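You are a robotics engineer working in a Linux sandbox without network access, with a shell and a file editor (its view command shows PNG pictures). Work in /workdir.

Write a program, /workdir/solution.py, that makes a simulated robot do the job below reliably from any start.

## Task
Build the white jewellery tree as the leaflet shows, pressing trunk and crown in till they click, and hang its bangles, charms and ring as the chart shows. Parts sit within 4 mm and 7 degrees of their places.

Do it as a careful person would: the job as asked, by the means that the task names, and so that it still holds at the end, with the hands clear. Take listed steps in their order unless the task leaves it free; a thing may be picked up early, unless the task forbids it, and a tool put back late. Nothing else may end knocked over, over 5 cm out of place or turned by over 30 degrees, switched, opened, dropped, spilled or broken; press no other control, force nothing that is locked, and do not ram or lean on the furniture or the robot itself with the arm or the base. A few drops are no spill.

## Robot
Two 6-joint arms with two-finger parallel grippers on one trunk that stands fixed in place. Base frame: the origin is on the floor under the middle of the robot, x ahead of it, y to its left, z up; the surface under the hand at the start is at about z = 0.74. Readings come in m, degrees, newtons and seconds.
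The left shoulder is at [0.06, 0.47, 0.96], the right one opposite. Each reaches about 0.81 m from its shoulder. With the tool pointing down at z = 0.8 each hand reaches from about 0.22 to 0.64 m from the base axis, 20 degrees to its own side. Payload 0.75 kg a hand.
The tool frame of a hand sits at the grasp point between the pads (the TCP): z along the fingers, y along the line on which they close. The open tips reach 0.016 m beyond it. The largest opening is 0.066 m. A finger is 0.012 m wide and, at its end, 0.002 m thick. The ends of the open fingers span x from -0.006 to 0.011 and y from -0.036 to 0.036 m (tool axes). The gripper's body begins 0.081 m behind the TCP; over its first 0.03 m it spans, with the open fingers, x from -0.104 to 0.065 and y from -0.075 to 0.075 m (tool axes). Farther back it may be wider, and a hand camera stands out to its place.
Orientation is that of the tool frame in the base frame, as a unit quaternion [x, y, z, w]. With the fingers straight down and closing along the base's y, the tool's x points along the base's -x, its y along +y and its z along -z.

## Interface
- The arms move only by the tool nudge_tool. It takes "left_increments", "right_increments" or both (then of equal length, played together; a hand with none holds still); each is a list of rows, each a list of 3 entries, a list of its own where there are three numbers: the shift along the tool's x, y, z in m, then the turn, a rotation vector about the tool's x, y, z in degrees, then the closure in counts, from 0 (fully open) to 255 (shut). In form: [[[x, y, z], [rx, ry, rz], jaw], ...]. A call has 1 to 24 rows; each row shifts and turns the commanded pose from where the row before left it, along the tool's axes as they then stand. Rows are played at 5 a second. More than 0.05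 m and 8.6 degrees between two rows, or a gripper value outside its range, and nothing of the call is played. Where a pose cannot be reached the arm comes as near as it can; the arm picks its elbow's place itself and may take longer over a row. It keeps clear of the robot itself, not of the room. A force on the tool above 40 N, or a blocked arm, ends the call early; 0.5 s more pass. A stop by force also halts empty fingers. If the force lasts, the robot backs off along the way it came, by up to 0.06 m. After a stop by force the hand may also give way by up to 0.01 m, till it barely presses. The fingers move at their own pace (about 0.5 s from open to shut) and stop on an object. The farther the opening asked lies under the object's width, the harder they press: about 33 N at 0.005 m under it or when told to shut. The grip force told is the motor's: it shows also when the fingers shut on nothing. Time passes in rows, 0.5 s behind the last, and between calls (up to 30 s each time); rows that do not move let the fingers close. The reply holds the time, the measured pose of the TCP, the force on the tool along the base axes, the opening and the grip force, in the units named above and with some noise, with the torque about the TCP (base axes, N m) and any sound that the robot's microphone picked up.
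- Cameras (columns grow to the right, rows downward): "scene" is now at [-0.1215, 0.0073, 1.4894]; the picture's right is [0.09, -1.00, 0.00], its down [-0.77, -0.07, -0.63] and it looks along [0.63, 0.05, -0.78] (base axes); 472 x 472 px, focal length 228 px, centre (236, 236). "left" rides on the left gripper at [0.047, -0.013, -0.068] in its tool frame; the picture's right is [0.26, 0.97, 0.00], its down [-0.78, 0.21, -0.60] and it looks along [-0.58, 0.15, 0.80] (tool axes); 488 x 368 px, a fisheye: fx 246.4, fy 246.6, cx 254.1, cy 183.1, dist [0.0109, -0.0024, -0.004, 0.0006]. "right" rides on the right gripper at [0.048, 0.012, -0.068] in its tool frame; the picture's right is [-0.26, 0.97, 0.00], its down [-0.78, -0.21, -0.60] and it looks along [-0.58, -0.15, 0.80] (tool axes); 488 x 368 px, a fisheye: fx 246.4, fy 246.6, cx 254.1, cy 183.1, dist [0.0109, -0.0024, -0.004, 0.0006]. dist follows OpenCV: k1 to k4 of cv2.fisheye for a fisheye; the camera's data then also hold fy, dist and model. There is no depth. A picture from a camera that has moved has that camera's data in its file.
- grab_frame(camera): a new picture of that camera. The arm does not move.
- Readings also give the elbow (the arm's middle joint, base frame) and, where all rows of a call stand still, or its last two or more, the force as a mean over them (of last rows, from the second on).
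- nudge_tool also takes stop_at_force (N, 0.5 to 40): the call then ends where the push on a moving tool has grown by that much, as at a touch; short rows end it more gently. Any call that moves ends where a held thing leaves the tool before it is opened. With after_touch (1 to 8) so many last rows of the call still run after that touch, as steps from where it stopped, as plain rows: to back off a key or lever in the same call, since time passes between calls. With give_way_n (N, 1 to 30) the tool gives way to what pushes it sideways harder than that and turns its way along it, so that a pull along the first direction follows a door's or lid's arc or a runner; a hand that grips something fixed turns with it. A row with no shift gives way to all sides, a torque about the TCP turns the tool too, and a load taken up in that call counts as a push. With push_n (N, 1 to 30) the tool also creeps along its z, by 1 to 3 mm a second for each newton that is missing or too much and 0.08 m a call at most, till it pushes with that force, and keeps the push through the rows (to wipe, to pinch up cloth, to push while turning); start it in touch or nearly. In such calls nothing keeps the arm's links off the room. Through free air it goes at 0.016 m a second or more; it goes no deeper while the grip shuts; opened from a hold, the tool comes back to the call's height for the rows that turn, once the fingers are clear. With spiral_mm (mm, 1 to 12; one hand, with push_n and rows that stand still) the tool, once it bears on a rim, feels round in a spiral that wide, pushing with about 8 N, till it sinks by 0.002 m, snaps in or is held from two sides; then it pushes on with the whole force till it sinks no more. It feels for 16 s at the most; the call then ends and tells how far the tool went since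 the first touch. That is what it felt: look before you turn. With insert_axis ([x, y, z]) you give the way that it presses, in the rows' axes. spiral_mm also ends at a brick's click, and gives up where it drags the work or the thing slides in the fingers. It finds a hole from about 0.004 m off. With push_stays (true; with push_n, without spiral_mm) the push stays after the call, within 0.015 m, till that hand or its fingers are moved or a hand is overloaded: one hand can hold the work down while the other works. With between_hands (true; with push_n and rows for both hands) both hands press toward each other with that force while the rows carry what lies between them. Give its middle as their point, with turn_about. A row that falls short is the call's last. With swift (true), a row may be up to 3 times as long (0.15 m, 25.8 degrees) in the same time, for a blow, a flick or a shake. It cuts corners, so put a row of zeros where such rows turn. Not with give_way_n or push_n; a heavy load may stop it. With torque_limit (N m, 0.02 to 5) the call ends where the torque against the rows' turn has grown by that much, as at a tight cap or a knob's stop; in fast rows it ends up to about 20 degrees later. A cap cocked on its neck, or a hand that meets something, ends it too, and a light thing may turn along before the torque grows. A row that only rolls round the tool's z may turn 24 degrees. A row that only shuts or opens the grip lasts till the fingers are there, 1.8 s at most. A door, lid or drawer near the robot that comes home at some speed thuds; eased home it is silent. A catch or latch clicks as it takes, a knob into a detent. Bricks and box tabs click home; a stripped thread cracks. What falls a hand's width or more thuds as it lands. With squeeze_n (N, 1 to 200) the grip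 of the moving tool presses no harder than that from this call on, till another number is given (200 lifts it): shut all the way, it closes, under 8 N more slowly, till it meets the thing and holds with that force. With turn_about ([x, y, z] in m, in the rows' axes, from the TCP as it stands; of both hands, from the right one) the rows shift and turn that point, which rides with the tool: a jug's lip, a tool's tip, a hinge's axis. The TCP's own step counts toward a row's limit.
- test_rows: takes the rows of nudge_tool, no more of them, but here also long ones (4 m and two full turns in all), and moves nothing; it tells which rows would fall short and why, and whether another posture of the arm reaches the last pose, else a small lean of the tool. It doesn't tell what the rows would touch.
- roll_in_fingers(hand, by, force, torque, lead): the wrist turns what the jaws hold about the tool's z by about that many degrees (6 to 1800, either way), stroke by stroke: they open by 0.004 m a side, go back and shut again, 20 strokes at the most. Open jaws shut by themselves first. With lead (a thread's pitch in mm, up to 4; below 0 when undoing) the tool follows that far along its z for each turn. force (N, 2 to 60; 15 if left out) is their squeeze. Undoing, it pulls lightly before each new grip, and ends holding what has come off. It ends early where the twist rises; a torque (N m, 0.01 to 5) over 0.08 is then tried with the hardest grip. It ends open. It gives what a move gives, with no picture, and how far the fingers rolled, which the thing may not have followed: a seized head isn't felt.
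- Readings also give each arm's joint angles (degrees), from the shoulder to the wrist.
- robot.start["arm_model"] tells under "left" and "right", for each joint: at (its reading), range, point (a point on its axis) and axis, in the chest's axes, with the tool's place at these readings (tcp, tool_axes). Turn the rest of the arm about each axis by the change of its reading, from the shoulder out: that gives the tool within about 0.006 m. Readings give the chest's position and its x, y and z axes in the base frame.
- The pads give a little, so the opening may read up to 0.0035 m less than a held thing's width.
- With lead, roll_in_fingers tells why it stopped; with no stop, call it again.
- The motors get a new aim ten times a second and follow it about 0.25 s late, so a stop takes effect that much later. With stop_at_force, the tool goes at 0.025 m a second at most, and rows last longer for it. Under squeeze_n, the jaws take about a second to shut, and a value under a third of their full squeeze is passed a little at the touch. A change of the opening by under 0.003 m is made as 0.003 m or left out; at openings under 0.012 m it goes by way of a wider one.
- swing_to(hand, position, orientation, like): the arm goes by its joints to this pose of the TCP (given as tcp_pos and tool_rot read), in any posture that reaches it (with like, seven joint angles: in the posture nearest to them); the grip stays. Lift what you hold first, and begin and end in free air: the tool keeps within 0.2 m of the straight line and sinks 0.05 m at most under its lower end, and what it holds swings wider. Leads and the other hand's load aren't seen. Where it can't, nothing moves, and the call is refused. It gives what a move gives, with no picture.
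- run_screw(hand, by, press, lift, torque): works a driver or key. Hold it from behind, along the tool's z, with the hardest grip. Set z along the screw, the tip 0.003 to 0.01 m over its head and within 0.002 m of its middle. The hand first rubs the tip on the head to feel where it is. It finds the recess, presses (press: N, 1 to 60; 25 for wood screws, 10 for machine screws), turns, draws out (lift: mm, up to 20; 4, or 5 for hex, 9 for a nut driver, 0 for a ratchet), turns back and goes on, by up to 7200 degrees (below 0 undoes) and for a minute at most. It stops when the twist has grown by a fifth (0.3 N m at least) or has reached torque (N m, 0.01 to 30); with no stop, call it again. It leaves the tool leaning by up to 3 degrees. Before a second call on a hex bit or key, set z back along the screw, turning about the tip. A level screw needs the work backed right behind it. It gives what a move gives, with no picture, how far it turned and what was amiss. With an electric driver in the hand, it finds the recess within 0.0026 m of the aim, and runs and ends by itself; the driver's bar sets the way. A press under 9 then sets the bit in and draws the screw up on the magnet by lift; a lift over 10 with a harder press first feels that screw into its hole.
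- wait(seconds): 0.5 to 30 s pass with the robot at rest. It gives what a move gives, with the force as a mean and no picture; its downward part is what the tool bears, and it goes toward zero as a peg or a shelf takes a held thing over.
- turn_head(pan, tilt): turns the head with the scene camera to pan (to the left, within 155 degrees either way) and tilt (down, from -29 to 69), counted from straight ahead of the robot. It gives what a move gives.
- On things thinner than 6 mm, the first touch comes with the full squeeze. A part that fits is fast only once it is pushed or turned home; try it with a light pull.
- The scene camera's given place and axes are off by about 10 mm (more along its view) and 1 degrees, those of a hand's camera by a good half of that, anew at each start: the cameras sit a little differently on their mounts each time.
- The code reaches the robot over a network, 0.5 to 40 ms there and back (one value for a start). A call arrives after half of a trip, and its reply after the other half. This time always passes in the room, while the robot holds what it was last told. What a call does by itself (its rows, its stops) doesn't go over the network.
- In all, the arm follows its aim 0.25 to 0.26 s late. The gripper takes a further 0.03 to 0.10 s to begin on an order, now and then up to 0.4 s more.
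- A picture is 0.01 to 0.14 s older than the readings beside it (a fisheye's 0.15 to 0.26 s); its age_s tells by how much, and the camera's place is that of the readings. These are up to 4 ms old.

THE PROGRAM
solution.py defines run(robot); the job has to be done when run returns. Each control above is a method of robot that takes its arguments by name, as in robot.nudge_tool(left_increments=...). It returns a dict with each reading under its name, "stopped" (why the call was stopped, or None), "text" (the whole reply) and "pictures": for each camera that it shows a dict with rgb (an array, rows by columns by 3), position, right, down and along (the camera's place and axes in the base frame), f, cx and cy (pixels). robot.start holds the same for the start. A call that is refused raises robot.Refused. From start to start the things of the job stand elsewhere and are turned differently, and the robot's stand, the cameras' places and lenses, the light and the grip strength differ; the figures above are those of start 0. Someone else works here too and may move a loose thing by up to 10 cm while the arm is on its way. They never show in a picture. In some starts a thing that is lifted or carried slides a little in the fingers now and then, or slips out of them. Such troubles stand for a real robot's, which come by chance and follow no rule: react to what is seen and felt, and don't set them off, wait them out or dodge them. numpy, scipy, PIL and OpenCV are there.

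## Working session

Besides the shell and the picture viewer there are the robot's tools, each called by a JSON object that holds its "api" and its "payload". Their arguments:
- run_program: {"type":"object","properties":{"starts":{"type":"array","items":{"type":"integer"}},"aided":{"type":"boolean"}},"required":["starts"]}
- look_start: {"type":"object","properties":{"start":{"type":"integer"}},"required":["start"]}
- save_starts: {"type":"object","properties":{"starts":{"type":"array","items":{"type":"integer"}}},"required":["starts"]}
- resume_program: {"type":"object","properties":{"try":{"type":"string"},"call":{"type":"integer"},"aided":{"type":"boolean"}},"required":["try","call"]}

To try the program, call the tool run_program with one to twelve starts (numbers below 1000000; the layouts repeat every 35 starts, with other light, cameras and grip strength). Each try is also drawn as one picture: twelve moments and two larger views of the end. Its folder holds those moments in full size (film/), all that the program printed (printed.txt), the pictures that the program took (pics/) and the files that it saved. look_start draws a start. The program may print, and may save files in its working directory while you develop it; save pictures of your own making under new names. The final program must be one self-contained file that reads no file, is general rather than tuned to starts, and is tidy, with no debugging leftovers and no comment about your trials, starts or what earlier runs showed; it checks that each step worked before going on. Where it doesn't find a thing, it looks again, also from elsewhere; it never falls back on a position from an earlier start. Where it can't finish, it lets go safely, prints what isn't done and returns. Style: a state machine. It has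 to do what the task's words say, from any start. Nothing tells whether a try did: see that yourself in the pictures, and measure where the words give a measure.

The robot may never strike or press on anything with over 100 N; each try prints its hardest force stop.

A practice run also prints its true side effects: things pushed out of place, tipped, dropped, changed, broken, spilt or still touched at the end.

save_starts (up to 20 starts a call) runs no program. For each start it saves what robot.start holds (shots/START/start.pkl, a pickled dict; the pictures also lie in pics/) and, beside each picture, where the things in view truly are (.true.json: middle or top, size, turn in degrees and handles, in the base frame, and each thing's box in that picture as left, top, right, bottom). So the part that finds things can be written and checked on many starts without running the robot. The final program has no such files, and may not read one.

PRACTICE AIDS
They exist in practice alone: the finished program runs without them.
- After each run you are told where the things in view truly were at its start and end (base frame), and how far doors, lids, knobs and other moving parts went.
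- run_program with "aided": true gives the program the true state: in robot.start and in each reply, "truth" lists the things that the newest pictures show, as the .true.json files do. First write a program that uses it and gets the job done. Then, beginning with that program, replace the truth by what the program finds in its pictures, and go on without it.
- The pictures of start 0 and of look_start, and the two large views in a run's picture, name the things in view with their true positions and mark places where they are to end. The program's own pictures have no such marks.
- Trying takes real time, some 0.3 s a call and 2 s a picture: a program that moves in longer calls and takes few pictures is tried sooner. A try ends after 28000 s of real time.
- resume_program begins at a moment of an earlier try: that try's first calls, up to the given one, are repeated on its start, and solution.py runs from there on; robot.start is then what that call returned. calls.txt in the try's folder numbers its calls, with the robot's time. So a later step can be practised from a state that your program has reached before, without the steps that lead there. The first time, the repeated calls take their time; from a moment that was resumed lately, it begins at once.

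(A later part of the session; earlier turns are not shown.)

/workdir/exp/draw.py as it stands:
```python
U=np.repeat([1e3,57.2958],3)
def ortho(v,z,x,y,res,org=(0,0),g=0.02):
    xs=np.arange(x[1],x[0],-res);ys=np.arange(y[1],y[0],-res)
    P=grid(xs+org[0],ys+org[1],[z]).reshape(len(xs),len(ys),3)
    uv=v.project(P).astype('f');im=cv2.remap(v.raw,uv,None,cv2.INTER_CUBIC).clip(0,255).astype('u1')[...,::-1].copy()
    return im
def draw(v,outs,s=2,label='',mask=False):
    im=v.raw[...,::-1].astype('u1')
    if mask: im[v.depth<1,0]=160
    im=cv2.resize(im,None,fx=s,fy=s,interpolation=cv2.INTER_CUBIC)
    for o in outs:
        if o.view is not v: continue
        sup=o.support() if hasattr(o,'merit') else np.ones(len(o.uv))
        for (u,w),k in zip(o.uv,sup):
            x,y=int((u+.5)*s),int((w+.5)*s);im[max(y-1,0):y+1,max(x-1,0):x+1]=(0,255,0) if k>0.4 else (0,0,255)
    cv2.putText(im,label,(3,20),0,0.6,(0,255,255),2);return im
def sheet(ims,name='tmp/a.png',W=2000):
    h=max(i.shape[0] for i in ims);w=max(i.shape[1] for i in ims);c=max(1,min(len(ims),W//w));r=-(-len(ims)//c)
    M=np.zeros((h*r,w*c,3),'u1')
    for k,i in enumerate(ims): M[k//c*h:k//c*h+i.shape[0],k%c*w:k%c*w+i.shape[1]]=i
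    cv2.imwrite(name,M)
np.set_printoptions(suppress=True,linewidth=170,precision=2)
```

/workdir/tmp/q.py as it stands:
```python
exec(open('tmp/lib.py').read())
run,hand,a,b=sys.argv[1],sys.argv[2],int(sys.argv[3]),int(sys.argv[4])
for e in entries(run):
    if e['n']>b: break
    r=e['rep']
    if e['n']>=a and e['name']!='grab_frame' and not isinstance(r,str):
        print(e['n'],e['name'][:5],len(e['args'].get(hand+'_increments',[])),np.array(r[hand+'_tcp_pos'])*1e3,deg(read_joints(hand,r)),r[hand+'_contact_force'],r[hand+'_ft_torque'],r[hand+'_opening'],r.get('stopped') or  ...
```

```bash
cd /workdir && cat src/plan.py
```

```text
# ---------------------------------------------------------- choosing grasps

JAW_SLACK, STANDOFF, LIFT, HANDOVER_COST = 0.012, 0.05, 0.04 * EZ, 8.0


def room_cost(room, least):
    return np.where(room > least, 2.5 * ramp(room, least + 0.005, least) + 0.7 * ramp(room, 0.02, 0), np.inf)


def lever_cost(grasps, pressed=False):
    """Dislike of holding a part far from its peg, which would make the peg jam."""
    pinch = apply_each(grasps["T"], PINCH[None])[:, 0]
    lever = norm(pinch[:, :2], axis=1) * (1 + pressed)
    return (lever / 0.016) ** 2 + 20 * ramp(lever, 0.038, 0.07) + pinch[:, 2] / 0.1


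def present_grasp(arm):
    return np.array([(inv(arm.held.local), arm.opening + 0.002, 0, 0, 0)], GRASP)


def by_width(measure, poses, widths):
    """Apply a measure of room to poses in groups of the same jaw opening."""
    room = np.zeros(len(poses))
    for width in np.unique(widths):
        room[widths == width] = measure(poses[widths == width], width)
    return room


class Planner:
    """Finds the cheapest chain of grasps that takes one part from where it is to its place."""

    ALOFT = pose([0, 0, 2.0])

    def __init__(self, scene, part, shunned=(), lenience=0.0):
        self.scene, self.part, self.shunned, self.lenience, self.known = scene, part, shunned, lenience, {}

    def grasps(self):
        """The part's grasps, and for one that is not held, more around those that have the most room."""
        grasps = [self.fitting(self.part.grasps(self.part.T[2, :3]))]
        for arm in () if self.scene.holder else self.scene.arms:
            grasps.append(self.roomiest(arm, self.fitting(jiggled(self.roomiest(arm, grasps[0], 30), 30)), 12))
        return np.concatenate(grasps)

    def fitting(self, grasps):
        """Those of some grasps for which the part's own shape leaves room."""
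        own = Space(self.scene.arms[0], self.part.shape.beads + [0, 0, 2.0, 0], [])
        grasps = grasps[by_width(own.hand_room, self.ALOFT @ grasps["T"], grasps["width"]) > -0.0015]
        room = np.min([by_width(own.hand_room, backed(self.ALOFT @ grasps["T"], back), grasps["width"] + JAW_SLACK)
                       for back in (0, 0.025)], 0)
        grasps["cost"] += 2 * ramp(room, 0.0055, 0.002)
        for T in self.shunned:
            grasps["cost"] += 4 * ramp(norm(grasps["T"][:, :3, 2] - T[:3, 2], axis=1), 0.5, 0.1)
        return grasps[room > 0.002]

    def roomiest(self, arm, grasps, count):
        tools = self.part.T @ grasps["T"]
        reach = arm.solve(tools)[1].max(1)
        grasps, tools, reach = (each[reach > -0.03] for each in (grasps, tools, reach))
        space, room = self.scene.space(arm, self.part, alone=True), 0.2 * reach
        stages = (tools, JAW_SLACK), (tools, 0), (backed(tools, STANDOFF), JAW_SLACK), (shifted(tools, LIFT), 0)
        for poses, slack in stages:
            alive, widths = room > -0.012, grasps["width"] + slack
            room[alive] = np.minimum(room[alive], by_width(space.hand_room, poses[alive], widths[alive]))
        return grasps[np.argsort(0.0004 * grasps["cost"] - room)[:count]]

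    def rate(self, arm, grasps, forms, dislikes, shifts, least):
        """Costs of holding the part in the best of some equivalent poses and shifting it from there.

        Gives, for each grasp, the cost, the part's pose and the joints at the first shift,
        where the hand also has to come or go along its fingers.
        """
        tools, least = (forms[:, None] @ grasps["T"]).reshape(-1, 4, 4), least - self.lenience
        widths = np.tile(grasps["width"], len(forms))
        keys = np.c_[tools[:, :3].reshape(-1, 12), widths] @ np.sqrt(np.arange(2.5, 15))
        _, first, spread = np.unique(keys.round(7), return_index=True, return_inverse=True)
        tools, widths = tools[first], widths[first]
        stops = [shifted(tools, shift) for shift in shifts]
        stops += [backed(stops[0], back) for back in np.linspace(0, STANDOFF, 4)]
        q, room = arm.solve(np.array(stops))
        cost = (posture_cost(q, room).max(0) + 0.3 * norm((q[0] - arm.q) * LEVERS, axis=2)
                + np.where(np.abs(q - q[0]).max((0, 3)) < rad(45), 0, np.inf))
        q, cost = q[:, np.arange(len(tools)), cost.argmin(1)], cost.min(1)
        space, room = self.scene.space(arm, self.part, alone=True), np.where(np.isfinite(cost), 1.0, -1.0)
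        for k, joints in enumerate(q):
            alive, slack = np.flatnonzero(room > least), JAW_SLACK * (k >= len(shifts))
            room[alive] = np.minimum(room[alive], by_width(space.room, joints[alive], widths[alive] + slack))
        cost = (cost + room_cost(room, least))[spread].reshape(len(forms), -1) + np.c_[dislikes]
        form = cost.argmin(0)
        return cost.min(0), forms[form], q[0][spread].reshape(len(forms), -1, 6)[form, np.arange(len(grasps))]

    def lifts(self):
        """The shifts that take the part into the air: up, out from under things, or off its branch."""
        part = self.part
        for other in self.scene.parts:
            if not (part.peg or other.peg) and other.homeward and other.support.placed:
                offset = (part.T - other.goal)[:3, 3] @ other.support.T[:3, :3]
                if norm(other.way[1:] - offset, axis=1).min() < 7 * other.slack:
                    ahead = other.way[norm(other.way, axis=1) > norm(offset)]
                    return list((ahead[::-1] - offset) @ other.support.T[:3, :3].T)
        asides = np.kron([[0.015], [0.035]], compass(12))
        ways = [[LIFT]] + [[0.007 * EZ, 0.009 * EZ + aside, LIFT + aside] for aside in asides]
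        space, beads, steps = self.scene.solids(part), part.beads, np.linspace(0.25, 1, 4)[:, None]
        paths = [np.vstack([a + steps * (b - a) for a, b in itertools.pairwise([0 * LIFT] + way)]) for way in ways]
        costs = [ramp(space.around(path[path[:, 2] > 0.006, None] + beads[:, :3], beads[:, 3]), 0.003, -0.006).max()
                 + 3 * norm(path[-1, :2]) for path in paths]
        return ways[0 if part.stands or part.parent else np.argmin(costs)]

    def shut_in_by(self, piece):
        """Whether a piece, once in its place, would leave the part only a few of its ways to be picked up."""
        counts, kept = [], (piece.parent, piece.local)
        for piece.parent, piece.local in (kept, piece.home):
            counts.append(sum(np.isfinite(self.picking(arm)[0]).sum() for arm in self.scene.arms))
        piece.parent, piece.local = kept
        return counts[1] < min(0.8 * counts[0], 40)

    def awkwardness(self, places):
        """Dislike of leaving the part at places that are crowded, or far off for one of the hands."""
        space, local = self.scene.solids(self.part), apply(inv(self.scene.tray.T), places)
        around = places[..., None, :] + np.kron([[0.025], [0.045], [0.065]], compass(12)) + 0.004 * EZ
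        return 12 * np.mean(space.from_solids(around) < 0.003, -1) + 10 * local[..., 0] + 5 * np.abs(local[..., 1])

    def divert(self):
        """Bind the part for the handiest free stopover; says whether there is one."""
        scene, part, options = self.scene, self.part, []
        space, beads = scene.solids(part), part.shape.beads
        beads, holds = beads[beads[:, 2] >= 0], []
        for arm in scene.arms:
            if arm.held is part:
                holds.append((arm, present_grasp(arm), 0))
            elif not arm.other.held:
                cost = self.picking(arm)[0] + self.grasps["cost"]
                best = varied(self.grasps, cost, 12)
                holds += [(arm, self.grasps[best], cost[best])] * bool(best)
        part.support, indirect = scene.tray, 60 if scene.holder else 20
        for part.seat, dislike in part.stopovers():
            if (space.around(apply(part.goal, beads[:, :3]) + 0.012 * EZ, beads[:, 3]) > 0.008
                    and norm(space.beads[:, :3] - part.goal[:3, 3], axis=1).min() > 0.03):
                costs = [(cost + self.placing(arm, grasps)[0]).min() for arm, grasps, cost in holds]
                options.append((min(costs + [indirect]) + dislike + self.awkwardness(part.goal[:3, 3]), part.seat))
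        part.support, part.seat = (scene.tray, min(options, key=lambda option: option[0])[1]) if options else part.home
        self.known = {}
        return bool(options)

    def picking(self, arm):
        cost, _, q = self.rate(arm, self.grasps, self.part.T[None], [0], [0 * LIFT] + self.lifts(), 0.0008)
        return cost + self.part.stands * lever_cost(self.grasps), q

    def placing(self, arm, grasps):
        part = self.part
        turns, dislikes = part.endings()
        shifts = part.way[::-1] @ part.support.T[:3, :3].T
        cost, form, q = self.rate(arm, grasps, part.goal @ turns, dislikes, shifts, 0.003)
        camera_above = (form @ grasps["T"])[:, 2, 0]
        return cost + bool(part.peg) * (lever_cost(grasps, part.clicks) + 0.5 + 0.5 * camera_above), form, q

    def onward(self, arm, depth):
        """For each grasp of an arm, the cost of getting the part to its place by so many handovers."""
        if (arm, depth) not in self.known:
            if depth:
                cost, later = np.full(len(self.grasps), np.inf), self.onward(arm.other, depth - 1)
                for k in varied(self.grasps, later, 5):
                    mixed = self.grasps["cost"] + random.uniform(0, 3, len(cost))
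                    cost = np.minimum(cost, self.beside(arm.other, self.grasps[k], mixed) + later[k] + HANDOVER_COST)
            else:
                cost = self.placing(arm, self.grasps)[0] + self.grasps["cost"]
            self.known[arm, depth] = cost
        return self.known[arm, depth]

    def beside(self, giver, grasp, cost, most=250):
        """Costs of the other hand's grasps, with the room that the giver's grasp leaves them."""
        beads = np.vstack([giver.gripper.beads(grasp["width"] + slack) for slack in (0, JAW_SLACK)])
        space = Space(giver.other, np.c_[apply(self.ALOFT @ grasp["T"], beads[:, :3]), beads[:, 3]], [])
        best, total = np.argsort(cost)[:min(most, np.isfinite(cost).sum())], np.full(len(cost), np.inf)
        room = by_width(space.hand_room, self.ALOFT @ self.grasps["T"][best], self.grasps["width"][best] + JAW_SLACK)
        total[best] = cost[best] + room_cost(room, max(0.008 - self.lenience, 0.005))
        return total

    def meeting(self, giver, given, taken):
        """The cost of a place in the air where both tools can take their poses on the part, and the joints there."""
        count, arms, x = 6000, (giver, giver.other), self.scene.tray.T[0, 3]
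        poses = random_poses(count, [x - 0.17, -0.21, 0.86], [x, 0.21, 1.08])
        if giver.held:
            slight = Rotation.from_rotvec(random.normal(0, (0.35, 0.35, 0.6), (count // 3, 3)))
            poses[::3, :3, :3] = slight.as_matrix() @ self.part.T[:3, :3]
        cost, joints = 10 * (poses[:, 2, 3] - 0.86) + 3 * ramp(poses[:, 0, 3], x - 0.09, x - 0.17), []
        for arm, T in zip(arms, (given, taken)):
            q, room = arm.solve(np.array([backed(poses @ np.resize(T, poses.shape), back) for back in (0, STANDOFF)]))
            levers = 3 * LADEN_LEVERS if arm.held else 0.5 * LEVERS
            each = (posture_cost(q, room).max(0) + norm((q[0] - arm.q) * levers, axis=2)
                    + np.where(np.abs(q[1] - q[0]).max(2) < rad(40), 0, np.inf))
            joints.append(q[:, np.arange(count), each.argmin(1)])
            cost += each.min(1)
        best = np.argsort(cost)[:min(150, np.isfinite(cost).sum())]
        for arm, q in zip(arms, joints):
            space = self.scene.space(arm, self.part, alone=True)
            for stop in q:
                best = best[space.room(stop[best], 0.04) > 0.02]
        beads = self.part.shape.beads
        best = best[space.around(apply_each(poses[best], beads[:, :3]), beads[:, 3]) > 0.02] if len(best) else best
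        return (cost[best[0]], joints[0][0, best[0]], joints[1][0, best[0]]) if len(best) else (np.inf, None, None)

    def showing_place(self, arm, sights):
        """Joints that hold the part where the other hand can look at it along one of some lines in the part's frame."""
        tools, along = viewpoints(arm.other, self.part.shape.beads[:, :3].mean(0), np.full(20000, 0.16))
        _, joints, _ = self.meeting(arm, inv(self.part.local), tools[(along @ sights.T).max(1) > 0.95])
        return arm.q if joints is None else joints

    def way_back(self, arm):
        """Tool poses that lead an opened hand off the part, with the most room on the way."""
        tool, count = arm.tool.T, 80
        swerves = np.linspace(0, 1, count)[:, None, None] * random.normal(size=(count, 2, 3)) * [[0.25], [0.9]]
        bends = unit(swerves - tool[:3, 2])
        tools = shifted(tool, np.cumsum(np.repeat(bends, (3, 5), 1), 1) * STANDOFF / 8)
        room = self.scene.space(arm).hand_room(tools.reshape(-1, 4, 4), arm.opening).reshape(count, -1)
        q, limits = arm.solve(tools)
        strain = (np.minimum(posture_cost(q, limits), 30) + 5 * np.abs(q - arm.q).max(3) ** 2).min(2).max(1)
        cost = 8 * (ramp(room, 0.01, -0.005) ** 2).sum(1) + 0.3 * strain + 0.5 * (bends @ tool[:3, 2]).sum(1)
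        return list(tools[cost.argmin(), [2, -1]])

    def resting_place(self, arm):
        """Joints that hold the part, as flat as can be, a lift's height over a free place on the mat, or None."""
        tools = self.scene.tray.T @ random_poses(6000, mm(-130, -330, 0), mm(100, 330, 0))
        hand, load = arm.gripper.beads(arm.opening + JAW_SLACK), self.scene.space(arm).load
        beads = np.vstack([hand[::4], load[::2]])
        lowest = (tools[:, 2, :3] @ beads[:, :3].T - beads[:, 3]).min(1)
        tools[:, 2, 3] = TABLE + MAT_TOP / 1e3 + 0.004 + LIFT[2] - lowest
        q, room = arm.solve(np.array([tools, shifted(tools, -LIFT)]))
        middles = apply_each(tools, load[None, :, :3].mean(1))
        cost = 200 * middles[..., 2] + 2 * self.awkwardness(middles * [1, 1, 0] + (TABLE + MAT_TOP / 1e3) * EZ)
        cost = (posture_cost(q, room).max(0) + cost).ravel()
        q = q[0].reshape(-1, 6)[np.argsort(cost)[:min(300, np.isfinite(cost).sum())]]
        return next(iter(q[self.scene.space(arm).room(q) > 0.028]), None)

    def passing(self, giver, grasp, depths=(1, 2, 3)):
        """The cost of going on by handovers, the other hand's grasp and both arms' joints."""
        best = np.inf, None, None
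        for depth in depths:
            if depth * HANDOVER_COST + 4 < best[0]:
                cost = self.beside(giver, grasp, self.onward(giver.other, depth - 1)) + HANDOVER_COST
                for k in varied(self.grasps, cost, 4):
                    if cost[k] + 2 < best[0]:
                        extra, *joints = self.meeting(giver, grasp["T"], self.grasps["T"][k])
                        best = min(best, (cost[k] + extra, self.grasps[k], joints), key=lambda plan: plan[0])
        return best

    def first_grasp(self):
        """The arm, grasp and joints with which to pick the part up, or None.

        A lenient planner makes do with a grasp from which the part can only be laid down elsewhere.
        """
        picks = {arm: self.picking(arm) for arm in self.scene.arms}
        least, choice = np.inf, None
        for arm, (cost, q) in picks.items():
            if self.lenience and cost.min() + 60 < least:
                least, choice = cost.min() + 60, (arm, self.grasps[cost.argmin()], q[cost.argmin()])
                dev.cost = round(float(least), 1), -1
        for depth, arm in itertools.product(range(4), picks):
            cost, q = picks[arm]
            if cost.min() + depth * HANDOVER_COST + 4 * bool(depth) >= least:
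                continue
            cost = cost + (self.grasps["cost"] if depth else self.onward(arm, 0))
            later = self.onward(arm.other, depth - 1) + HANDOVER_COST + 2 if depth else np.zeros(1)
            choices = varied(self.grasps, cost, 8 if depth else 1)
            if depth == 1:
                choices += [self.beside(arm.other, self.grasps[k], cost).argmin()
                            for k in varied(self.grasps, later, 5)]
            for k in choices:
                if cost[k] + later.min() < least:
                    total = cost[k] + (self.passing(arm, self.grasps[k], [depth])[0] if depth else 0)
                    if total < least:
                        least, choice = total, (arm, self.grasps[k], q[k])
                        dev.cost = round(float(least), 1), depth
        return choice


def varied(grasps, cost, count):
    """Indices of the cheapest grasps that differ well from one another."""
    cost, chosen = cost.copy(), []
    marks = np.c_[grasps["T"][:, :3, 2], (grasps["T"][:, :3, 3] + 0.008 * grasps["T"][:, :3, 2]) / 0.02]
    while len(chosen) < count and np.isfinite(cost).any():
        chosen.append(cost.argmin())
        cost += 4 * ramp(norm(marks - marks[chosen[-1]], axis=1), 1.2, 0.3)
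        cost[chosen[-1]] = np.inf
    return chosen
```

```bash
cd /workdir && cat > tmp/k.sh <<'E'
#!/bin/bash
# k.sh RUN a b : terse log
f=$(ls -d /workdir/runs/$1*|head -1)/out.txt
awk -v a=$2 -v b=$3 '($1+0>=a && $1+0<=b)' $f | grep -vE "arm_model|stay|travel|BEGIN|REPLY|locate camera|vantage|proposal|settle|locate .* True|^ *[0-9]+ +[0-9.]+ *$" | cut -c1-150
E
chmod +x tmp/k.sh; tmp/k.sh 029_start147 62 140 | head -50; awk '($1+0>=63 && $1+0<=125)' runs/029_start147/out.txt | grep -E "travel|stay|settle" | cut -c1-170
```

```text
  62  122.8 views 19 [array([0.96, 0.99, 1.06]), array([0.96, 0.99, 1.06])]
  62  122.8 locate long trunk blur 2.4 share 0.10 w 394 False  [-2.35 -2.73  1.61  2.45 -0.17  2.01] [0.5  0.43 0.23 0.32 0.42 0.39] |
  62  122.8 locate medium trunk blur 1.3 share 0.21 w 260 False  [ 0.44 -1.24 -1.27  0.71  0.75 -0.9 ] [0.49 0.47 0.22 0.44 0.5  0.53] |
  62  122.8 locate crown blur 2.9 share 0.10 w 361 False  [ 4.46  1.41 -0.68  0.99 -0.99 -6.88] [0.33 0.39 0.3  0.31 0.32 0.18] |
  62  122.8 locate spur blur 1.1 share 0.04 w 112 False  [ 0.51 -1.74  0.85  2.32  3.55  0.03] [0.52 0.57 0.69 1.12 1.   2.  ] |
  62  122.8 locate long trunk blur 2.5 share 0.30 w 275 False  [ 5.17  6.82 -7.36  9.43 -5.5  -1.69] [0.53 0.62 0.28 0.46 0.42 0.26] |
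  62  122.8 locate long trunk blur 2.9 share 0.25 w 246 False  [-5.45  0.74  4.6   0.52 -0.5   3.33] [0.15 0.18 0.31 0.34 0.23 0.37] |
  62  122.8 locate medium trunk blur 2.3 share 0.29 w 294 False  [-3.01  1.36 -3.8   2.41  8.45 -0.08] [0.41 0.5  0.28 0.47 0.4  0.26] |
  62  122.8 locate medium trunk blur 2.6 share 0.24 w 227 False  [ 6.75 -4.18 -7.49 -3.11 -2.49  3.99] [0.43 0.56 0.36 0.48 0.43 0.29] |
  62  122.8 locate medium trunk blur 2.8 share 0.26 w 285 False  [ 3.68  4.06 -3.3   3.75 -5.86  5.44] [0.38 0.41 0.28 0.39 0.39 0.27] |
  62  122.8 FOUND long trunk True 0.73 [157.42 238.06  25.24] [ 0.47  0.84 -0.27]
  62  122.8 FOUND medium trunk True 0.69 [-156.13   13.16   25.65] [ 0.89 -0.16  0.43]
  62  122.8 locate crown blur 3.3 share 0.28 w 412 False  [ 2.76 -0.48 17.99  4.48 -3.42 -2.78] [0.13 0.17 0.21 0.18 0.15 0.2 ] |
  62  122.8 locate crown blur 3.4 share 0.28 w 437 False  [ 5.24  2.73  6.24  6.06 -6.86 -0.18] [0.22 0.34 0.26 0.27 0.19 0.16] |
  62  122.8 locate crown blur 3.5 share 0.25 w 428 False  [  3.12 -11.29   4.87  -7.69   3.12  -3.73] [0.14 0.32 0.22 0.25 0.14 0.26] |
  62  122.8 locate crown blur 3.6 share 0.22 w 413 False  [-6.49 -3.42 -0.58 -1.    2.18  1.54] [0.19 0.28 0.23 0.2  0.17 0.17] |
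  62  122.8 FOUND crown True 0.77 [-166.15 -223.2    23.28] [-0.96 -0.03 -0.27]
  62  122.8 locate spur blur 1.9 share 0.31 w 158 False  [-2.79  3.2   2.25  2.22 -3.19  2.56] [0.25 0.27 0.33 0.7  0.62 2.97] |
  62  122.8 locate spur blur 2.0 share 0.22 w 171 False  [ 4.4  -0.42  0.04  0.78 -5.21 -0.27] [0.26 0.25 0.33 0.6  0.7  3.58] |
  62  122.8 FOUND spur True 0.82 [-54.89 -69.93  38.65] [-0.  0.  1.]
  62  122.8 FOUND green ring True 0.55 [-182.72  -76.61    4.94] [ 0.03 -0.01  1.  ]
  62  122.8 ===== CHOOSE  wall 199 cpu 31 mem 243
  62  122.8 ===== FIND long trunk wall 199 cpu 31 mem 243
  69  160.8 ===== PICK long trunk wall 221 cpu 32 mem 253
  69  160.8 plan left (17.0, 1) 0.0 home
  76  178.6 grip left 0.0154 0.0162 32.8 [ 17.89 -35.15  66.95]
  76  178.6 ===== DRAW long trunk wall 238 cpu 35 mem 253
  78  181.6 SETBACK DRAW the left arm is held up
  78  181.6 ===== RECOVER long trunk wall 244 cpu 35 mem 253
  79  183.0 ===== INSPECT long trunk wall 247 cpu 35 mem 253
  82  189.1 SETBACK INSPECT something has fallen
  82  189.1 ===== RECOVER long trunk wall 266 cpu 37 mem 253
  96  212.0 REBASE [519.33   4.29 740.     0.     0.     0.  ]
  96  212.0 REBASE [55.17  0.36 32.62 -0.02  0.01  0.07]
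  96  212.0 ===== FIND long trunk wall 288 cpu 39 mem 256
 113  244.8 locate long trunk blur 3.5 share 0.24 w 333 False  [-2.64  8.15  3.03  5.06  1.4  -1.95] [0.14 0.16 0.21 0.31 0.21 0.28] |
 113  244.8 locate long trunk blur 3.8 share 0.20 w 390 False  [-1.44 10.15  0.33  5.84 -3.09  2.97] [0.11 0.14 0.16 0.24 0.19 0.32] |
 113  244.8 locate long trunk blur 3.5 share 0.16 w 499 False  [-4.14 15.62  0.1  11.59 -2.35  1.62] [0.3  0.31 0.13 0.22 0.26 0.22] |
 113  244.8 locate long trunk blur 3.9 share 0.18 w 380 False  [-1.61  1.14  2.86  1.27  1.77 -0.2 ] [0.13 0.16 0.21 0.25 0.2  0.27] |
 113  244.8 FOUND long trunk False 0.70 [164.1  199.72  10.71] [0.64 0.77 0.  ]
 113  244.8 ===== SURVEY long trunk wall 316 cpu 45 mem 274
  64  154.2 stay left [  20.9    52.67   47.22    0.43   63.01 -101.08] [ 0.04  0.05 -0.21 -0.29  0.19  0.18] [-1.  1.  1.] [-0.15 -0.34  0.12] miss 0.7
  66  157.0 stay left [  19.83   41.15   72.19    6.62   39.12 -136.74] [-0.06  0.58  0.42 -0.21 -0.12  0.16] [-1.  1.  1.] [-0.15 -0.3   0.12] miss 9.3
  68  160.8 stay left [  36.41   50.69   62.63  -44.54   54.41 -127.48] [-0.02 -0.    0.08  0.35 -0.11  0.18] [1. 1. 1.] [ 0.15 -0.32  0.13] miss 1.3
  71  173.9 stay left [13.67 44.54 70.43 15.47 47.05 69.26] [-0.05  0.08  0.29  0.24 -0.14 -0.07] [-1.  1.  1.] [-0.15 -0.3   0.13] miss 2.6
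  73  175.7 travel left [14.17 49.29 66.95 16.33 45.91 69.22] [ 0.07  0.08  0.07 -0.22  0.14  0.07] [ 1.  1. -1.] [ 0.15 -0.31 -0.87] miss 2.0
  75  177.1 travel left [14.5  52.69 64.15 16.97 45.36 69.6 ] [-0.03  0.29 -0.4  -0.17  0.41 -0.09] [ 1.  1. -1.] [ 0.15 -0.32 -0.87] miss 1.4
  77  180.7 travel left [14.46 49.01 63.25 15.76 49.95 71.33] [ 0.12  1.77  0.22  0.25 -0.48 -0.22] [ 0. -1. -1.] [ 0.   -2.92 -0.89] miss 20.0
  85  194.5 stay left [25.44 41.84 53.09 33.35 82.94 70.19] [-0.13 -0.36  0.41 -0.35 -0.13 -0.2 ] [ 1. -1. -1.] [ 0.15 -2.8  -0.88] miss 2.5
  88  199.1 stay left [ 52.58  31.84  65.64 -10.88  66.99 113.28] [-0.11 -0.16  0.36  0.09 -0.16 -0.33] [ 1. -1.  1.] [ 0.15 -2.69  0.12] miss 1.4
  90  202.8 stay left [ 57.53  14.27  99.22 -28.32  45.77  56.8 ] [-0.01 -0.04 -0.08  0.44  0.36  0.01] [ 1. -1.  1.] [ 0.15 -2.27  0.13] miss 1.0
  93  209.2 stay right [ 51.59  31.35  62.64 -14.87  80.71  13.28] [ 0.03  0.34 -0.06  0.08  0.28 -0.08] [ 1. -1.  1.] [ 0.15 -2.63  0.13] miss 2.9
  95  212.0 stay right [ 29.34  34.94  57.38  11.07  84.76 -51.64] [ 0.06 -0.08  0.   -0.34  0.54  0.34] [-1.  1. -1.] [-0.15 -0.26 -0.88] miss 2.1
  98  219.8 stay left [ 61.42  24.81  81.74 -45.48  68.58 -83.1 ] [ 0.02 -0.11  0.19  0.4  -0.07 -0.1 ] [ 1.  1. -1.] [ 0.15 -0.21 -0.88] miss 1.7
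 100  222.5 stay left [  25.98   24.1    75.21    8.99   54.81 -144.32] [ 0.16 -0.31  0.07 -0.16 -0.01  0.24] [-1. -1. -1.] [-0.15 -2.59 -0.95] miss 2.8
 102  224.6 stay left [  20.9    36.45   71.93   27.44   48.51 -159.83] [ 0.03 -0.42  0.28 -0.25  0.08  0.03] [-1.  1. -1.] [-0.15 -0.29 -0.92] miss 2.5
 105  231.0 stay left [ 20.13  10.85 109.53  37.3   52.46 -11.04] [-0.02 -0.06  0.05 -0.29 -0.09 -0.25] [-1. -1.  1.] [-0.15 -2.07  0.15] miss 1.0
 108  239.0 stay left [  52.79   55.74   45.3   -48.91   68.89 -138.3 ] [ 0.11 -0.03 -0.22  0.51  0.02 -0.16] [ 1.  1. -1.] [ 0.15 -0.34 -0.9 ] miss 2.4
 110  241.2 stay left [  62.43   53.35   47.22  -47.23   66.76 -158.42] [ 0.1  -0.13  0.18  0.17 -0.05  0.34] [ 1. -1.  1.] [ 0.15 -3.02  0.12] miss 1.5
 112  244.8 stay right [  27.05   45.16   61.89   36.65   61.   -137.99] [ 0.11 -0.06  0.21 -0.17  0.11 -0.03] [-1.  1.  1.] [-0.15 -0.31  0.13] miss 2.0
 115  255.9 stay left [ 64.28  36.48  59.58 -26.08 100.02  -6.1 ] [ 0.12 -0.15  0.02  0.17  0.14 -0.3 ] [ 1. -1.  1.] [ 0.15 -2.59  0.15] miss 1.9
 117  260.6 stay left [  53.43   43.88   52.59  -47.     69.51 -124.25] [ 0.02  0.12 -0.4   0.12  0.29 -0.02] [-1.  1. -1.] [-0.15 -0.31 -0.92] miss 0.9
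 119  265.0 stay left [ 21.34  39.78  46.83  -6.29 101.69 -72.67] [ 0.03 -0.1  -0.06 -0.1  -0.11  0.08] [-1. -1. -1.] [-0.15 -2.7  -0.84] miss 1.3
 121  270.1 stay left [13.88 25.29 90.76 39.87 92.69 32.54] [ 0.07  0.03 -0.03 -0.37  0.02 -0.31] [-1. -1.  1.] [-0.15 -2.23  0.17] miss 1.1
 123  274.5 stay left [ 14.11  42.16  51.39  37.19  60.7  140.85] [ 0.1  -0.19  0.11 -0.09  0.09 -0.34] [ 1.  1. -1.] [ 0.15 -0.32 -0.95] miss 1.7
```

```bash
cd /workdir && cat src/scene.py
```

```text
# ---------------------------------------------------------------- the scene

SIGHT = unit([-0.26, 0, 0.96])


def posture_cost(q, room):
    """Dislike of joint limits, a straight wrist and a stretched elbow; endless beyond the limits."""
    elbow, wrist = q[..., 2], np.abs(q[..., 4])
    cost = 2 * ramp(room, rad(12), 0) + 2 * ramp(wrist, rad(20), rad(5)) + 8 * ramp(elbow, rad(42), rad(26))
    return np.where((room > 0) & (wrist > 1.5 * STRAIGHT_WRIST), cost, np.inf)


def viewpoints(arm, target, distances):
    """Random tool poses from which a hand's camera faces a point, and their lines of sight."""
    tools = random_poses(len(distances))
    sights = tools[:, :3, :3] @ SIGHT
    return shifted(tools, target - sights * distances[:, None] - tools[:, :3, :3] @ arm.mount[:3, 3]), sights


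class Scene:
    """Both arms, and all that they have seen of the table."""

    def __init__(self, robot):
        self.robot = robot
        self.arms = [Arm(robot, hand) for hand in HANDS]
        self.arms[0].other, self.arms[1].other = self.arms[::-1]
        self.tray = Node(pose([0.45, 0, TABLE]), tray_shape())
        self.foot = Node(pose(mm(*FOOT_PLACE)), foot_shape(), self.tray).doubt([1, 1, 0.05], [0.02, 0.02, 0.5])
        self.room = [Node(np.eye(4), stand_shape()), Node(np.eye(4), surroundings_shape(), self.tray)]
        self.parts, self.signs, self.misfits = kit(self.foot), [], 0

    @property
    def holder(self):
        return next((arm for arm in self.arms if arm.held), None)

    def bodies(self):
        return [self.tray, self.foot] + self.signs + [part for part in self.parts if part.found]

    def space(self, arm, without=None, alone=False):
        """The room that an arm has; `alone` leaves out the other arm, which can be moved away."""
        other = arm.other
        left_out = (without, arm.held, other.held if alone else None)
        beads = [body.beads for body in self.bodies() if body not in left_out]
        boxes = [(inv(body.T @ pose(box[:3])), box[3:], apply(body.T, box[:3])[2] + box[5])
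                 for body in self.bodies() + self.room if not len(body.shape.beads) for box in body.shape.boxes]
        load = None
        if arm.held and arm.held is not without:
            load = np.c_[apply(arm.held.local, arm.held.shape.beads[:, :3]), arm.held.shape.beads[:, 3]]
        return Space(arm, np.vstack(beads + ([] if alone else [other.beads()])), boxes, load, self.tray.T[:3, 3])

    def solids(self, without=None):
        """The space that all known things take up, the robot left aside."""
        return self.space(self.arms[0], without, alone=True)

    def move(self, arm, goal):
        """Bring an arm to a posture through free air, sending the other away if it is in the way."""
        space, other = self.space(arm), arm.other
        crowded = space.room(goal[None]) < min(0.02, self.space(arm, alone=True).room(goal[None])[0] - 0.001)
        path = None if crowded and not other.held else space.route(goal)
        if path is None and not other.held and norm(other.q - PARKED) > 0.2:
            other.travel(self.space(other).route(PARKED) or [other.q], stay=True)
            path = self.space(arm).route(goal)
        if path is None:
            raise Setback(f"the {arm.hand} arm has no free way")
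        arm.way_out = []
        arm.travel(path, stay=True)

    # Looking

    def picture(self, camera, node=None, balance=(1, 1, 1)):
        view = View(self.robot.grab_frame(camera=camera)["pictures"][camera], node, balance)
        for arm in self.arms:
            for corners in arm.gripper.pieces(arm.opening)[:5 if arm.hand == camera else None]:
                view.cover(apply(arm.tool.T, corners))
            if arm.hand != camera:
                links, cube = arm.links(arm.q)[:, :3], 0.04 * grid(*[(-1, 1)] * 3)
                for a, b in ((SHOULDER[arm.hand], links[0]), (links[0], links[-2]), links[-2:]):
                    view.cover(np.vstack([a + cube, b + cube]))
        return view

    def look(self, arm):
        """Take a picture with a hand, and learn from the fixed things in it where the hand is."""
        view = self.picture(arm.hand, arm.camera_node(), arm.balance)
        stem = [self.foot] + [part for part in self.parts if part.placed and part.clicks]
        play = 0.05 if self.foot.share > 0.65 else 1.0
        self.foot.loosen((play, play, 0), (0, 0, 0.7 * play), self.foot.T)
        for part in stem[1:]:
            part.loosen(0.05, 0.1, part.T)
        if locate([(view, mark) for mark in [self.tray] + stem], [view.node] + stem, self.bodies(), 0.38, 12):
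            arm.learn(view.node)
            self.misfits = self.misfits + 1 if self.foot.share < 0.5 else self.misfits // 2
        else:
            self.misfits += view.sees(apply(self.tray.T, self.tray.shape.samples[:, :3]), 0.4).mean() > 0.15
        view.node, view.arm = arm.camera_node(), arm
        if len(arm.whites) < 150:
            arm.whites += white_samples(view, self.foot)
        return view

    def vantage(self, arm, points, distance, dislike, height=0.0, coming=()):
        """A posture in free air from which the hand's camera sees some points, or None.

        It keeps well clear of the other arm's coming postures, and looks past the first of them.
        """
        stretch = random.uniform(0, 1, 3000) ** 2
        tools, sights = viewpoints(arm, points.mean(0), distance * (1 + stretch))
        q, room = arm.solve(tools)
        cost = posture_cost(q, room) + 2 * norm((q - arm.q) * LEVERS, axis=2) + (dislike(sights) + 3 * stretch)[:, None]
        q, cost = q[np.arange(len(q)), cost.argmin(1)], cost.min(1)
        cost[apply_each(tools, np.vstack(arm.gripper.pieces(FULL_OPENING)))[..., 2].min(1) < TABLE + height] = np.inf
        spaces = [self.space(arm)] + [Space(arm, arm.other.beads(each), []) for each in coming]
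        best, least = None, np.inf
        for rank, some in enumerate(np.argsort(cost)[:600].reshape(15, -1)):
            some = some[cost[some] < least - 0.25 * rank]
            for space, margin in zip(spaces, [0.022] + [0.029] * len(coming)):
                some = some[space.room(q[some], FULL_OPENING) > margin]
            for k in some:
                seen = arm.field.shows(arm.field.pixels(apply(inv(tools[k] @ arm.mount), points)), 1.0)
                seen &= ~np.any([space.blocks((tools[k] @ arm.mount)[:3, 3], points) for space in spaces[:2]], 0)
                total = cost[k] + (25 if len(coming) else 10) * np.mean(~seen)
                best, least = (q[k], total) if total < least else (best, least)
        dev.note("vantage", arm.hand, "%.1f" % least)
        return best

    def take_post(self, arm, *wishes):
        """Bring a hand to a vantage and open it; says whether there was one. Without one the arm is parked."""
        goal = self.vantage(arm, *wishes)
        self.move(arm, PARKED if goal is None else goal)
        if arm.jaw:
            arm.set_jaws(FULL_OPENING)
        return goal is not None

    def look_anew(self, arm, points, distance, views, height=0.0):
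        """A view down on some points from another side than earlier views had, or None."""
        middle = points.mean(0)
        earlier = [unit(middle - view.eye) for view in views if view.sees(middle, 2 * distance)]

        def dislike(sights):
            return 8 * np.abs(sights[:, 2] + 0.9) + sum(4 * ramp(norm(sights - old, axis=1), 0.7, 0) for old in earlier)

        return self.look(arm) if self.take_post(arm, points, distance, dislike, height) else None

    def watch(self, part, *arms, beside=(), starts=(), stray=4):
        """Fit a part, and others beside it, to new pictures; says how well they bear it out."""
        views, parent = [self.look(arm) for arm in arms], part.parent
        for view in views:
            if view.arm.held is part:
                part.attach(view.node)
        bodies = [part, *beside]
        share = locate(list(itertools.product(views, bodies)), bodies + [view.node for view in views],
                       self.bodies(), part.least_share, 8, starts, stray)
        for view in views if share else ():
            view.arm.learn(view.node)
        part.attach(parent)
        return share


def locate(pairs, free, occluders, least_share, least_weight, starts=(), stray=1):
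    """Fit nodes, searching within the doubt of the first; gives the share of it that edges bear out.

    Where that fits poorly, the first node may stray by so many times its doubt, if it gains well by that.
    If it is not seen, the share is 0 and the nodes stay as they were.
    """
    node, saved, doubt = free[0], [each.local for each in free], free[0].cov
    outlines = [o for o in (Outline(view, body, occluders) for view, body in pairs) if len(o.uv)]
    if not outlines:
        return 0.0
    slopes = np.vstack([o.slopes(node) for o in outlines])
    blur, results = np.sqrt(np.mean(dot(slopes @ doubt, slopes))), []
    for scale in sorted({1, stray}):
        steps = [np.zeros(6), *starts]
        if scale > 1 and max(result[1] for result in results) > 0.6:
            break
        if blur * scale > 3:
            guesses = 1.3 * scale * random.multivariate_normal(np.zeros(6), doubt, 3000)
            steps += list(guesses[np.argsort(-search(outlines, node, guesses, 4))[:4]])
        for step in steps:
            node.cov = doubt * scale ** 2
            fitted, cov = fit(pairs, free, occluders, (12, 8, 4, 2.5) if blur * scale > 2 else (6, 3), step)
            share, weight = agreement(fitted, node if node.shape else None)
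            share *= weight > least_weight
            merit = share - max(0.12, 12 / (weight + 1)) * (scale > 1)
            results.append((merit, share, fitted, cov, [each.local for each in free]))
            for each, local in zip(free, saved):
                each.local, node.cov = local, doubt
            if share > 0.7 and not len(starts):
                break
    merit, share, fitted, cov, poses = max(results, key=lambda result: result[0])
    dev.note("locate", getattr(node, "name", "camera"), "blur %.1f share %.2f w %.0f" % (blur, share, agreement(fitted, node if node.shape else None)[1]), merit > least_share, "STRAY from %.2f" % results[0][1] if merit < share else "", twist(inv(saved[0]) @ poses[0]) * U, np.sqrt(np.diag(cov))[:6] * U, "|", *["%.2f/%.0f" % agreement(fitted, b) for b in dict.fromkeys(b for _, b in pairs) if b is not node])
    dev.show(list(dict.fromkeys(v for v, _ in pairs))[-2:], fitted, getattr(node, "name", "camera"))
    for _, body in pairs:
        borne_out, weight = agreement(fitted, body)
        body.share = borne_out if weight > 25 else 1
    if merit <= least_share:
        return 0.0
    for k, each in enumerate(free):
        each.local, each.cov = poses[k], cov[6 * k:6 * k + 6, 6 * k:6 * k + 6]
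    return share


def white_samples(view, foot):
    """Colours of the white foot's top, scaled to their mean."""
    points = apply(foot.T, grid(mm(-45, -25, 15, 30), np.linspace(-0.08, 0.08, 10), [0]))
    uv = view.project(points)
    colours = np.float32(view.raw[view.cells(uv[view.shows(uv, 1.0)])])
    colours = colours[(colours.min(1) > 70) & (colours.max(1) < 252)]
    return list(colours.mean(1, keepdims=True) / colours)
```

```bash
cd /workdir && export OMP_NUM_THREADS=1 OPENBLAS_NUM_THREADS=1; python3 tmp/q.py 029_start147 left 70 84 | cut -c1-260; ls runs/029_start147 | head -20; ls runs/029_start147/pics | sort -n | sed -n 60,100p | grep png | tr '\n' ' '; cat tmp/lib.py
```

```text
70 nudge 24 [667.2 230.4 939.5] [ 25.92  38.68  64.8  -23.6   38.59  14.61] [8.5, -4.8, -1.8] [0.11, 0.2, 0.08] 0.0279 
71 nudge 21 [621.6 293.2 817.9] [13.63 44.62 70.72 15.7  46.91 69.19] [-1.5, 0.3, -1.5] [-0.07, 0.07, 0.04] 0.0279 
73 nudge 6 [629.7 284.3 791.4] [14.23 49.37 67.03 16.11 46.04 69.29] [-11.8, 3.1, 2.8] [0.11, 0.2, -0.07] 0.0279 
75 nudge 4 [636.7 278.4 773.1] [14.47 52.98 63.75 16.8  45.77 69.5 ] [-9.2, 3.1, 3.5] [0.12, 0.25, -0.07] 0.0279 
76 nudge 5 [636.8 278.  773.2] [14.45 52.96 63.8  17.08 45.68 69.42] [6.1, -2.4, -0.4] [0.1, 0.09, -0.03] 0.0154 
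77 nudge 8 [632.1 277.9 793.9] [14.58 50.78 63.47 16.01 49.47 71.11] [6.1, -3.3, -14.6] [-0.01, -0.34, 0.26] 0.0154 
78 nudge 2 [632.2 278.1 794.3] [14.59 50.77 63.41 15.89 49.51 71.31] [-7.5, 1.7, -3.6] [0.03, -0.32, 0.09] 0.0154 
79 nudge 4 [632.4 278.1 794.4] [14.58 50.77 63.37 15.89 49.56 71.31] [-7.7, 1.7, -2.4] [0.01, -0.28, 0.11] 0.0154 
80 nudge 13 [552.1 156.9 829.7] [22.98 50.3  59.72 31.9  65.62 40.11] [4.7, -1.8, 1.5] [-0.07, 0.24, -0.1] 0.0 stopped in row 9 (left hand): the arm was blocked; the commanded pose is now the measured one
81 swing 0 [551.6 157.6 829.6] [22.98 50.28 59.72 31.69 65.82 40.32] [-9.1, 3.7, -1.9] [-0.13, -0.24, 0.15] 0.0 
82 swing 0 [551.6 157.6 829.7] [22.98 50.28 59.71 31.69 65.81 40.11] [6.9, -3.1, -0.9] [-0.04, 0.17, -0.07] 0.0 
83 nudge 4 [551.5 157.6 829.6] [22.98 50.25 59.78 31.7  65.79 40.11] [6.9, -2.6, -2.1] [-0.04, 0.21, -0.08] 0.0 
84 nudge 3 [551.5 157.6 829.6] [22.98 50.25 59.78 31.7  65.79 40.11] [1.9, 0.2, 0.0] [-0.08, 0.02, 0.04] 0.012 
c0000.pkl
c0019.pkl
c0062.pkl
c0069.pkl
c0076.pkl
c0078.pkl
c0079.pkl
c0082.pkl
c0096.pkl
c0113.pkl
c0151.pkl
c0160.pkl
c0214.pkl
c0273.pkl
c0335.pkl
c0398.pkl
c0459.pkl
c0473.pkl
c0520.pkl
c0568.pkl
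084_left.png 086_left.png 089_left.png 093_left.png 095_left.png 109_left.png 112_left.png 114_left.png 117_right.png 120_right.png 123_left.png 125_left.png 128_left.png 131_left.png 135_left.png 137_left.png 139_right.png 143_left.png 145_left.png 147_left.png 150_left.png import pickle,sys,time,json,os,glob
SRC=open('/workdir/src/ORDER').read().split()
for f in SRC: exec(compile(open(f'/workdir/src/{f}.py').read(),f'/workdir/src/{f}.py','exec'))
exec(open('/workdir/exp/draw.py').read())
def loadpics(run):
    L=pickle.load(open(run+'/log.pkl','rb'));out=[];last=None
    for e in L:
        if 'left_tcp_pos' in e['rep']: last=e
        if e['name']=='grab_frame':
            c,p=list(e['rep']['pictures'].items())[0]; out.append(dict(cam=c,pic=p,rep=last['rep']))
    return out
exec(compile(open('/workdir/exp/dev.py').read(),'/workdir/exp/dev.py','exec'))
def entries(run):
    f=open(glob.glob('/workdir/runs/%s*'%run)[0]+'/log.pkl','rb')
    while True:
        try: yield Unpick(f).load()
        except EOFError: return
def relook(run,a,b):
    """job at checkpoint a, with the hand views logged up to call b"""
    job=dev.replay(run,a);sc=job.scene;views=[]
    class R:
        def grab_frame(s,camera): return e['rep']
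    sc.robot=R()
    for e in entries(run):
        if e['n']>b: break
        if e['n']>a and isinstance(e['rep'],dict):
            if e['name']=='grab_frame':
                c=list(e['rep']['pictures'])[0];p=e['rep']['pictures'][c]
                if c!='scene': views.append(sc.look(sc.arms[HANDS.index(c)]));views[-1].n=e['n']
            elif 'left_tcp_pos' in e['rep']:
                for arm in sc.arms: arm.read(e['rep'])
    for v in views: v.set_balance(v.arm.balance)
    return job,views
def states(run):
    return [(int(l.split()[0]),l.split()[3],l.split('=====')[1].split(' wall')[0].split(None,1)[1:]) for l in open(glob.glob('/workdir/runs/%s*'%run)[0]+'/out.txt') if '=====' in l]
```

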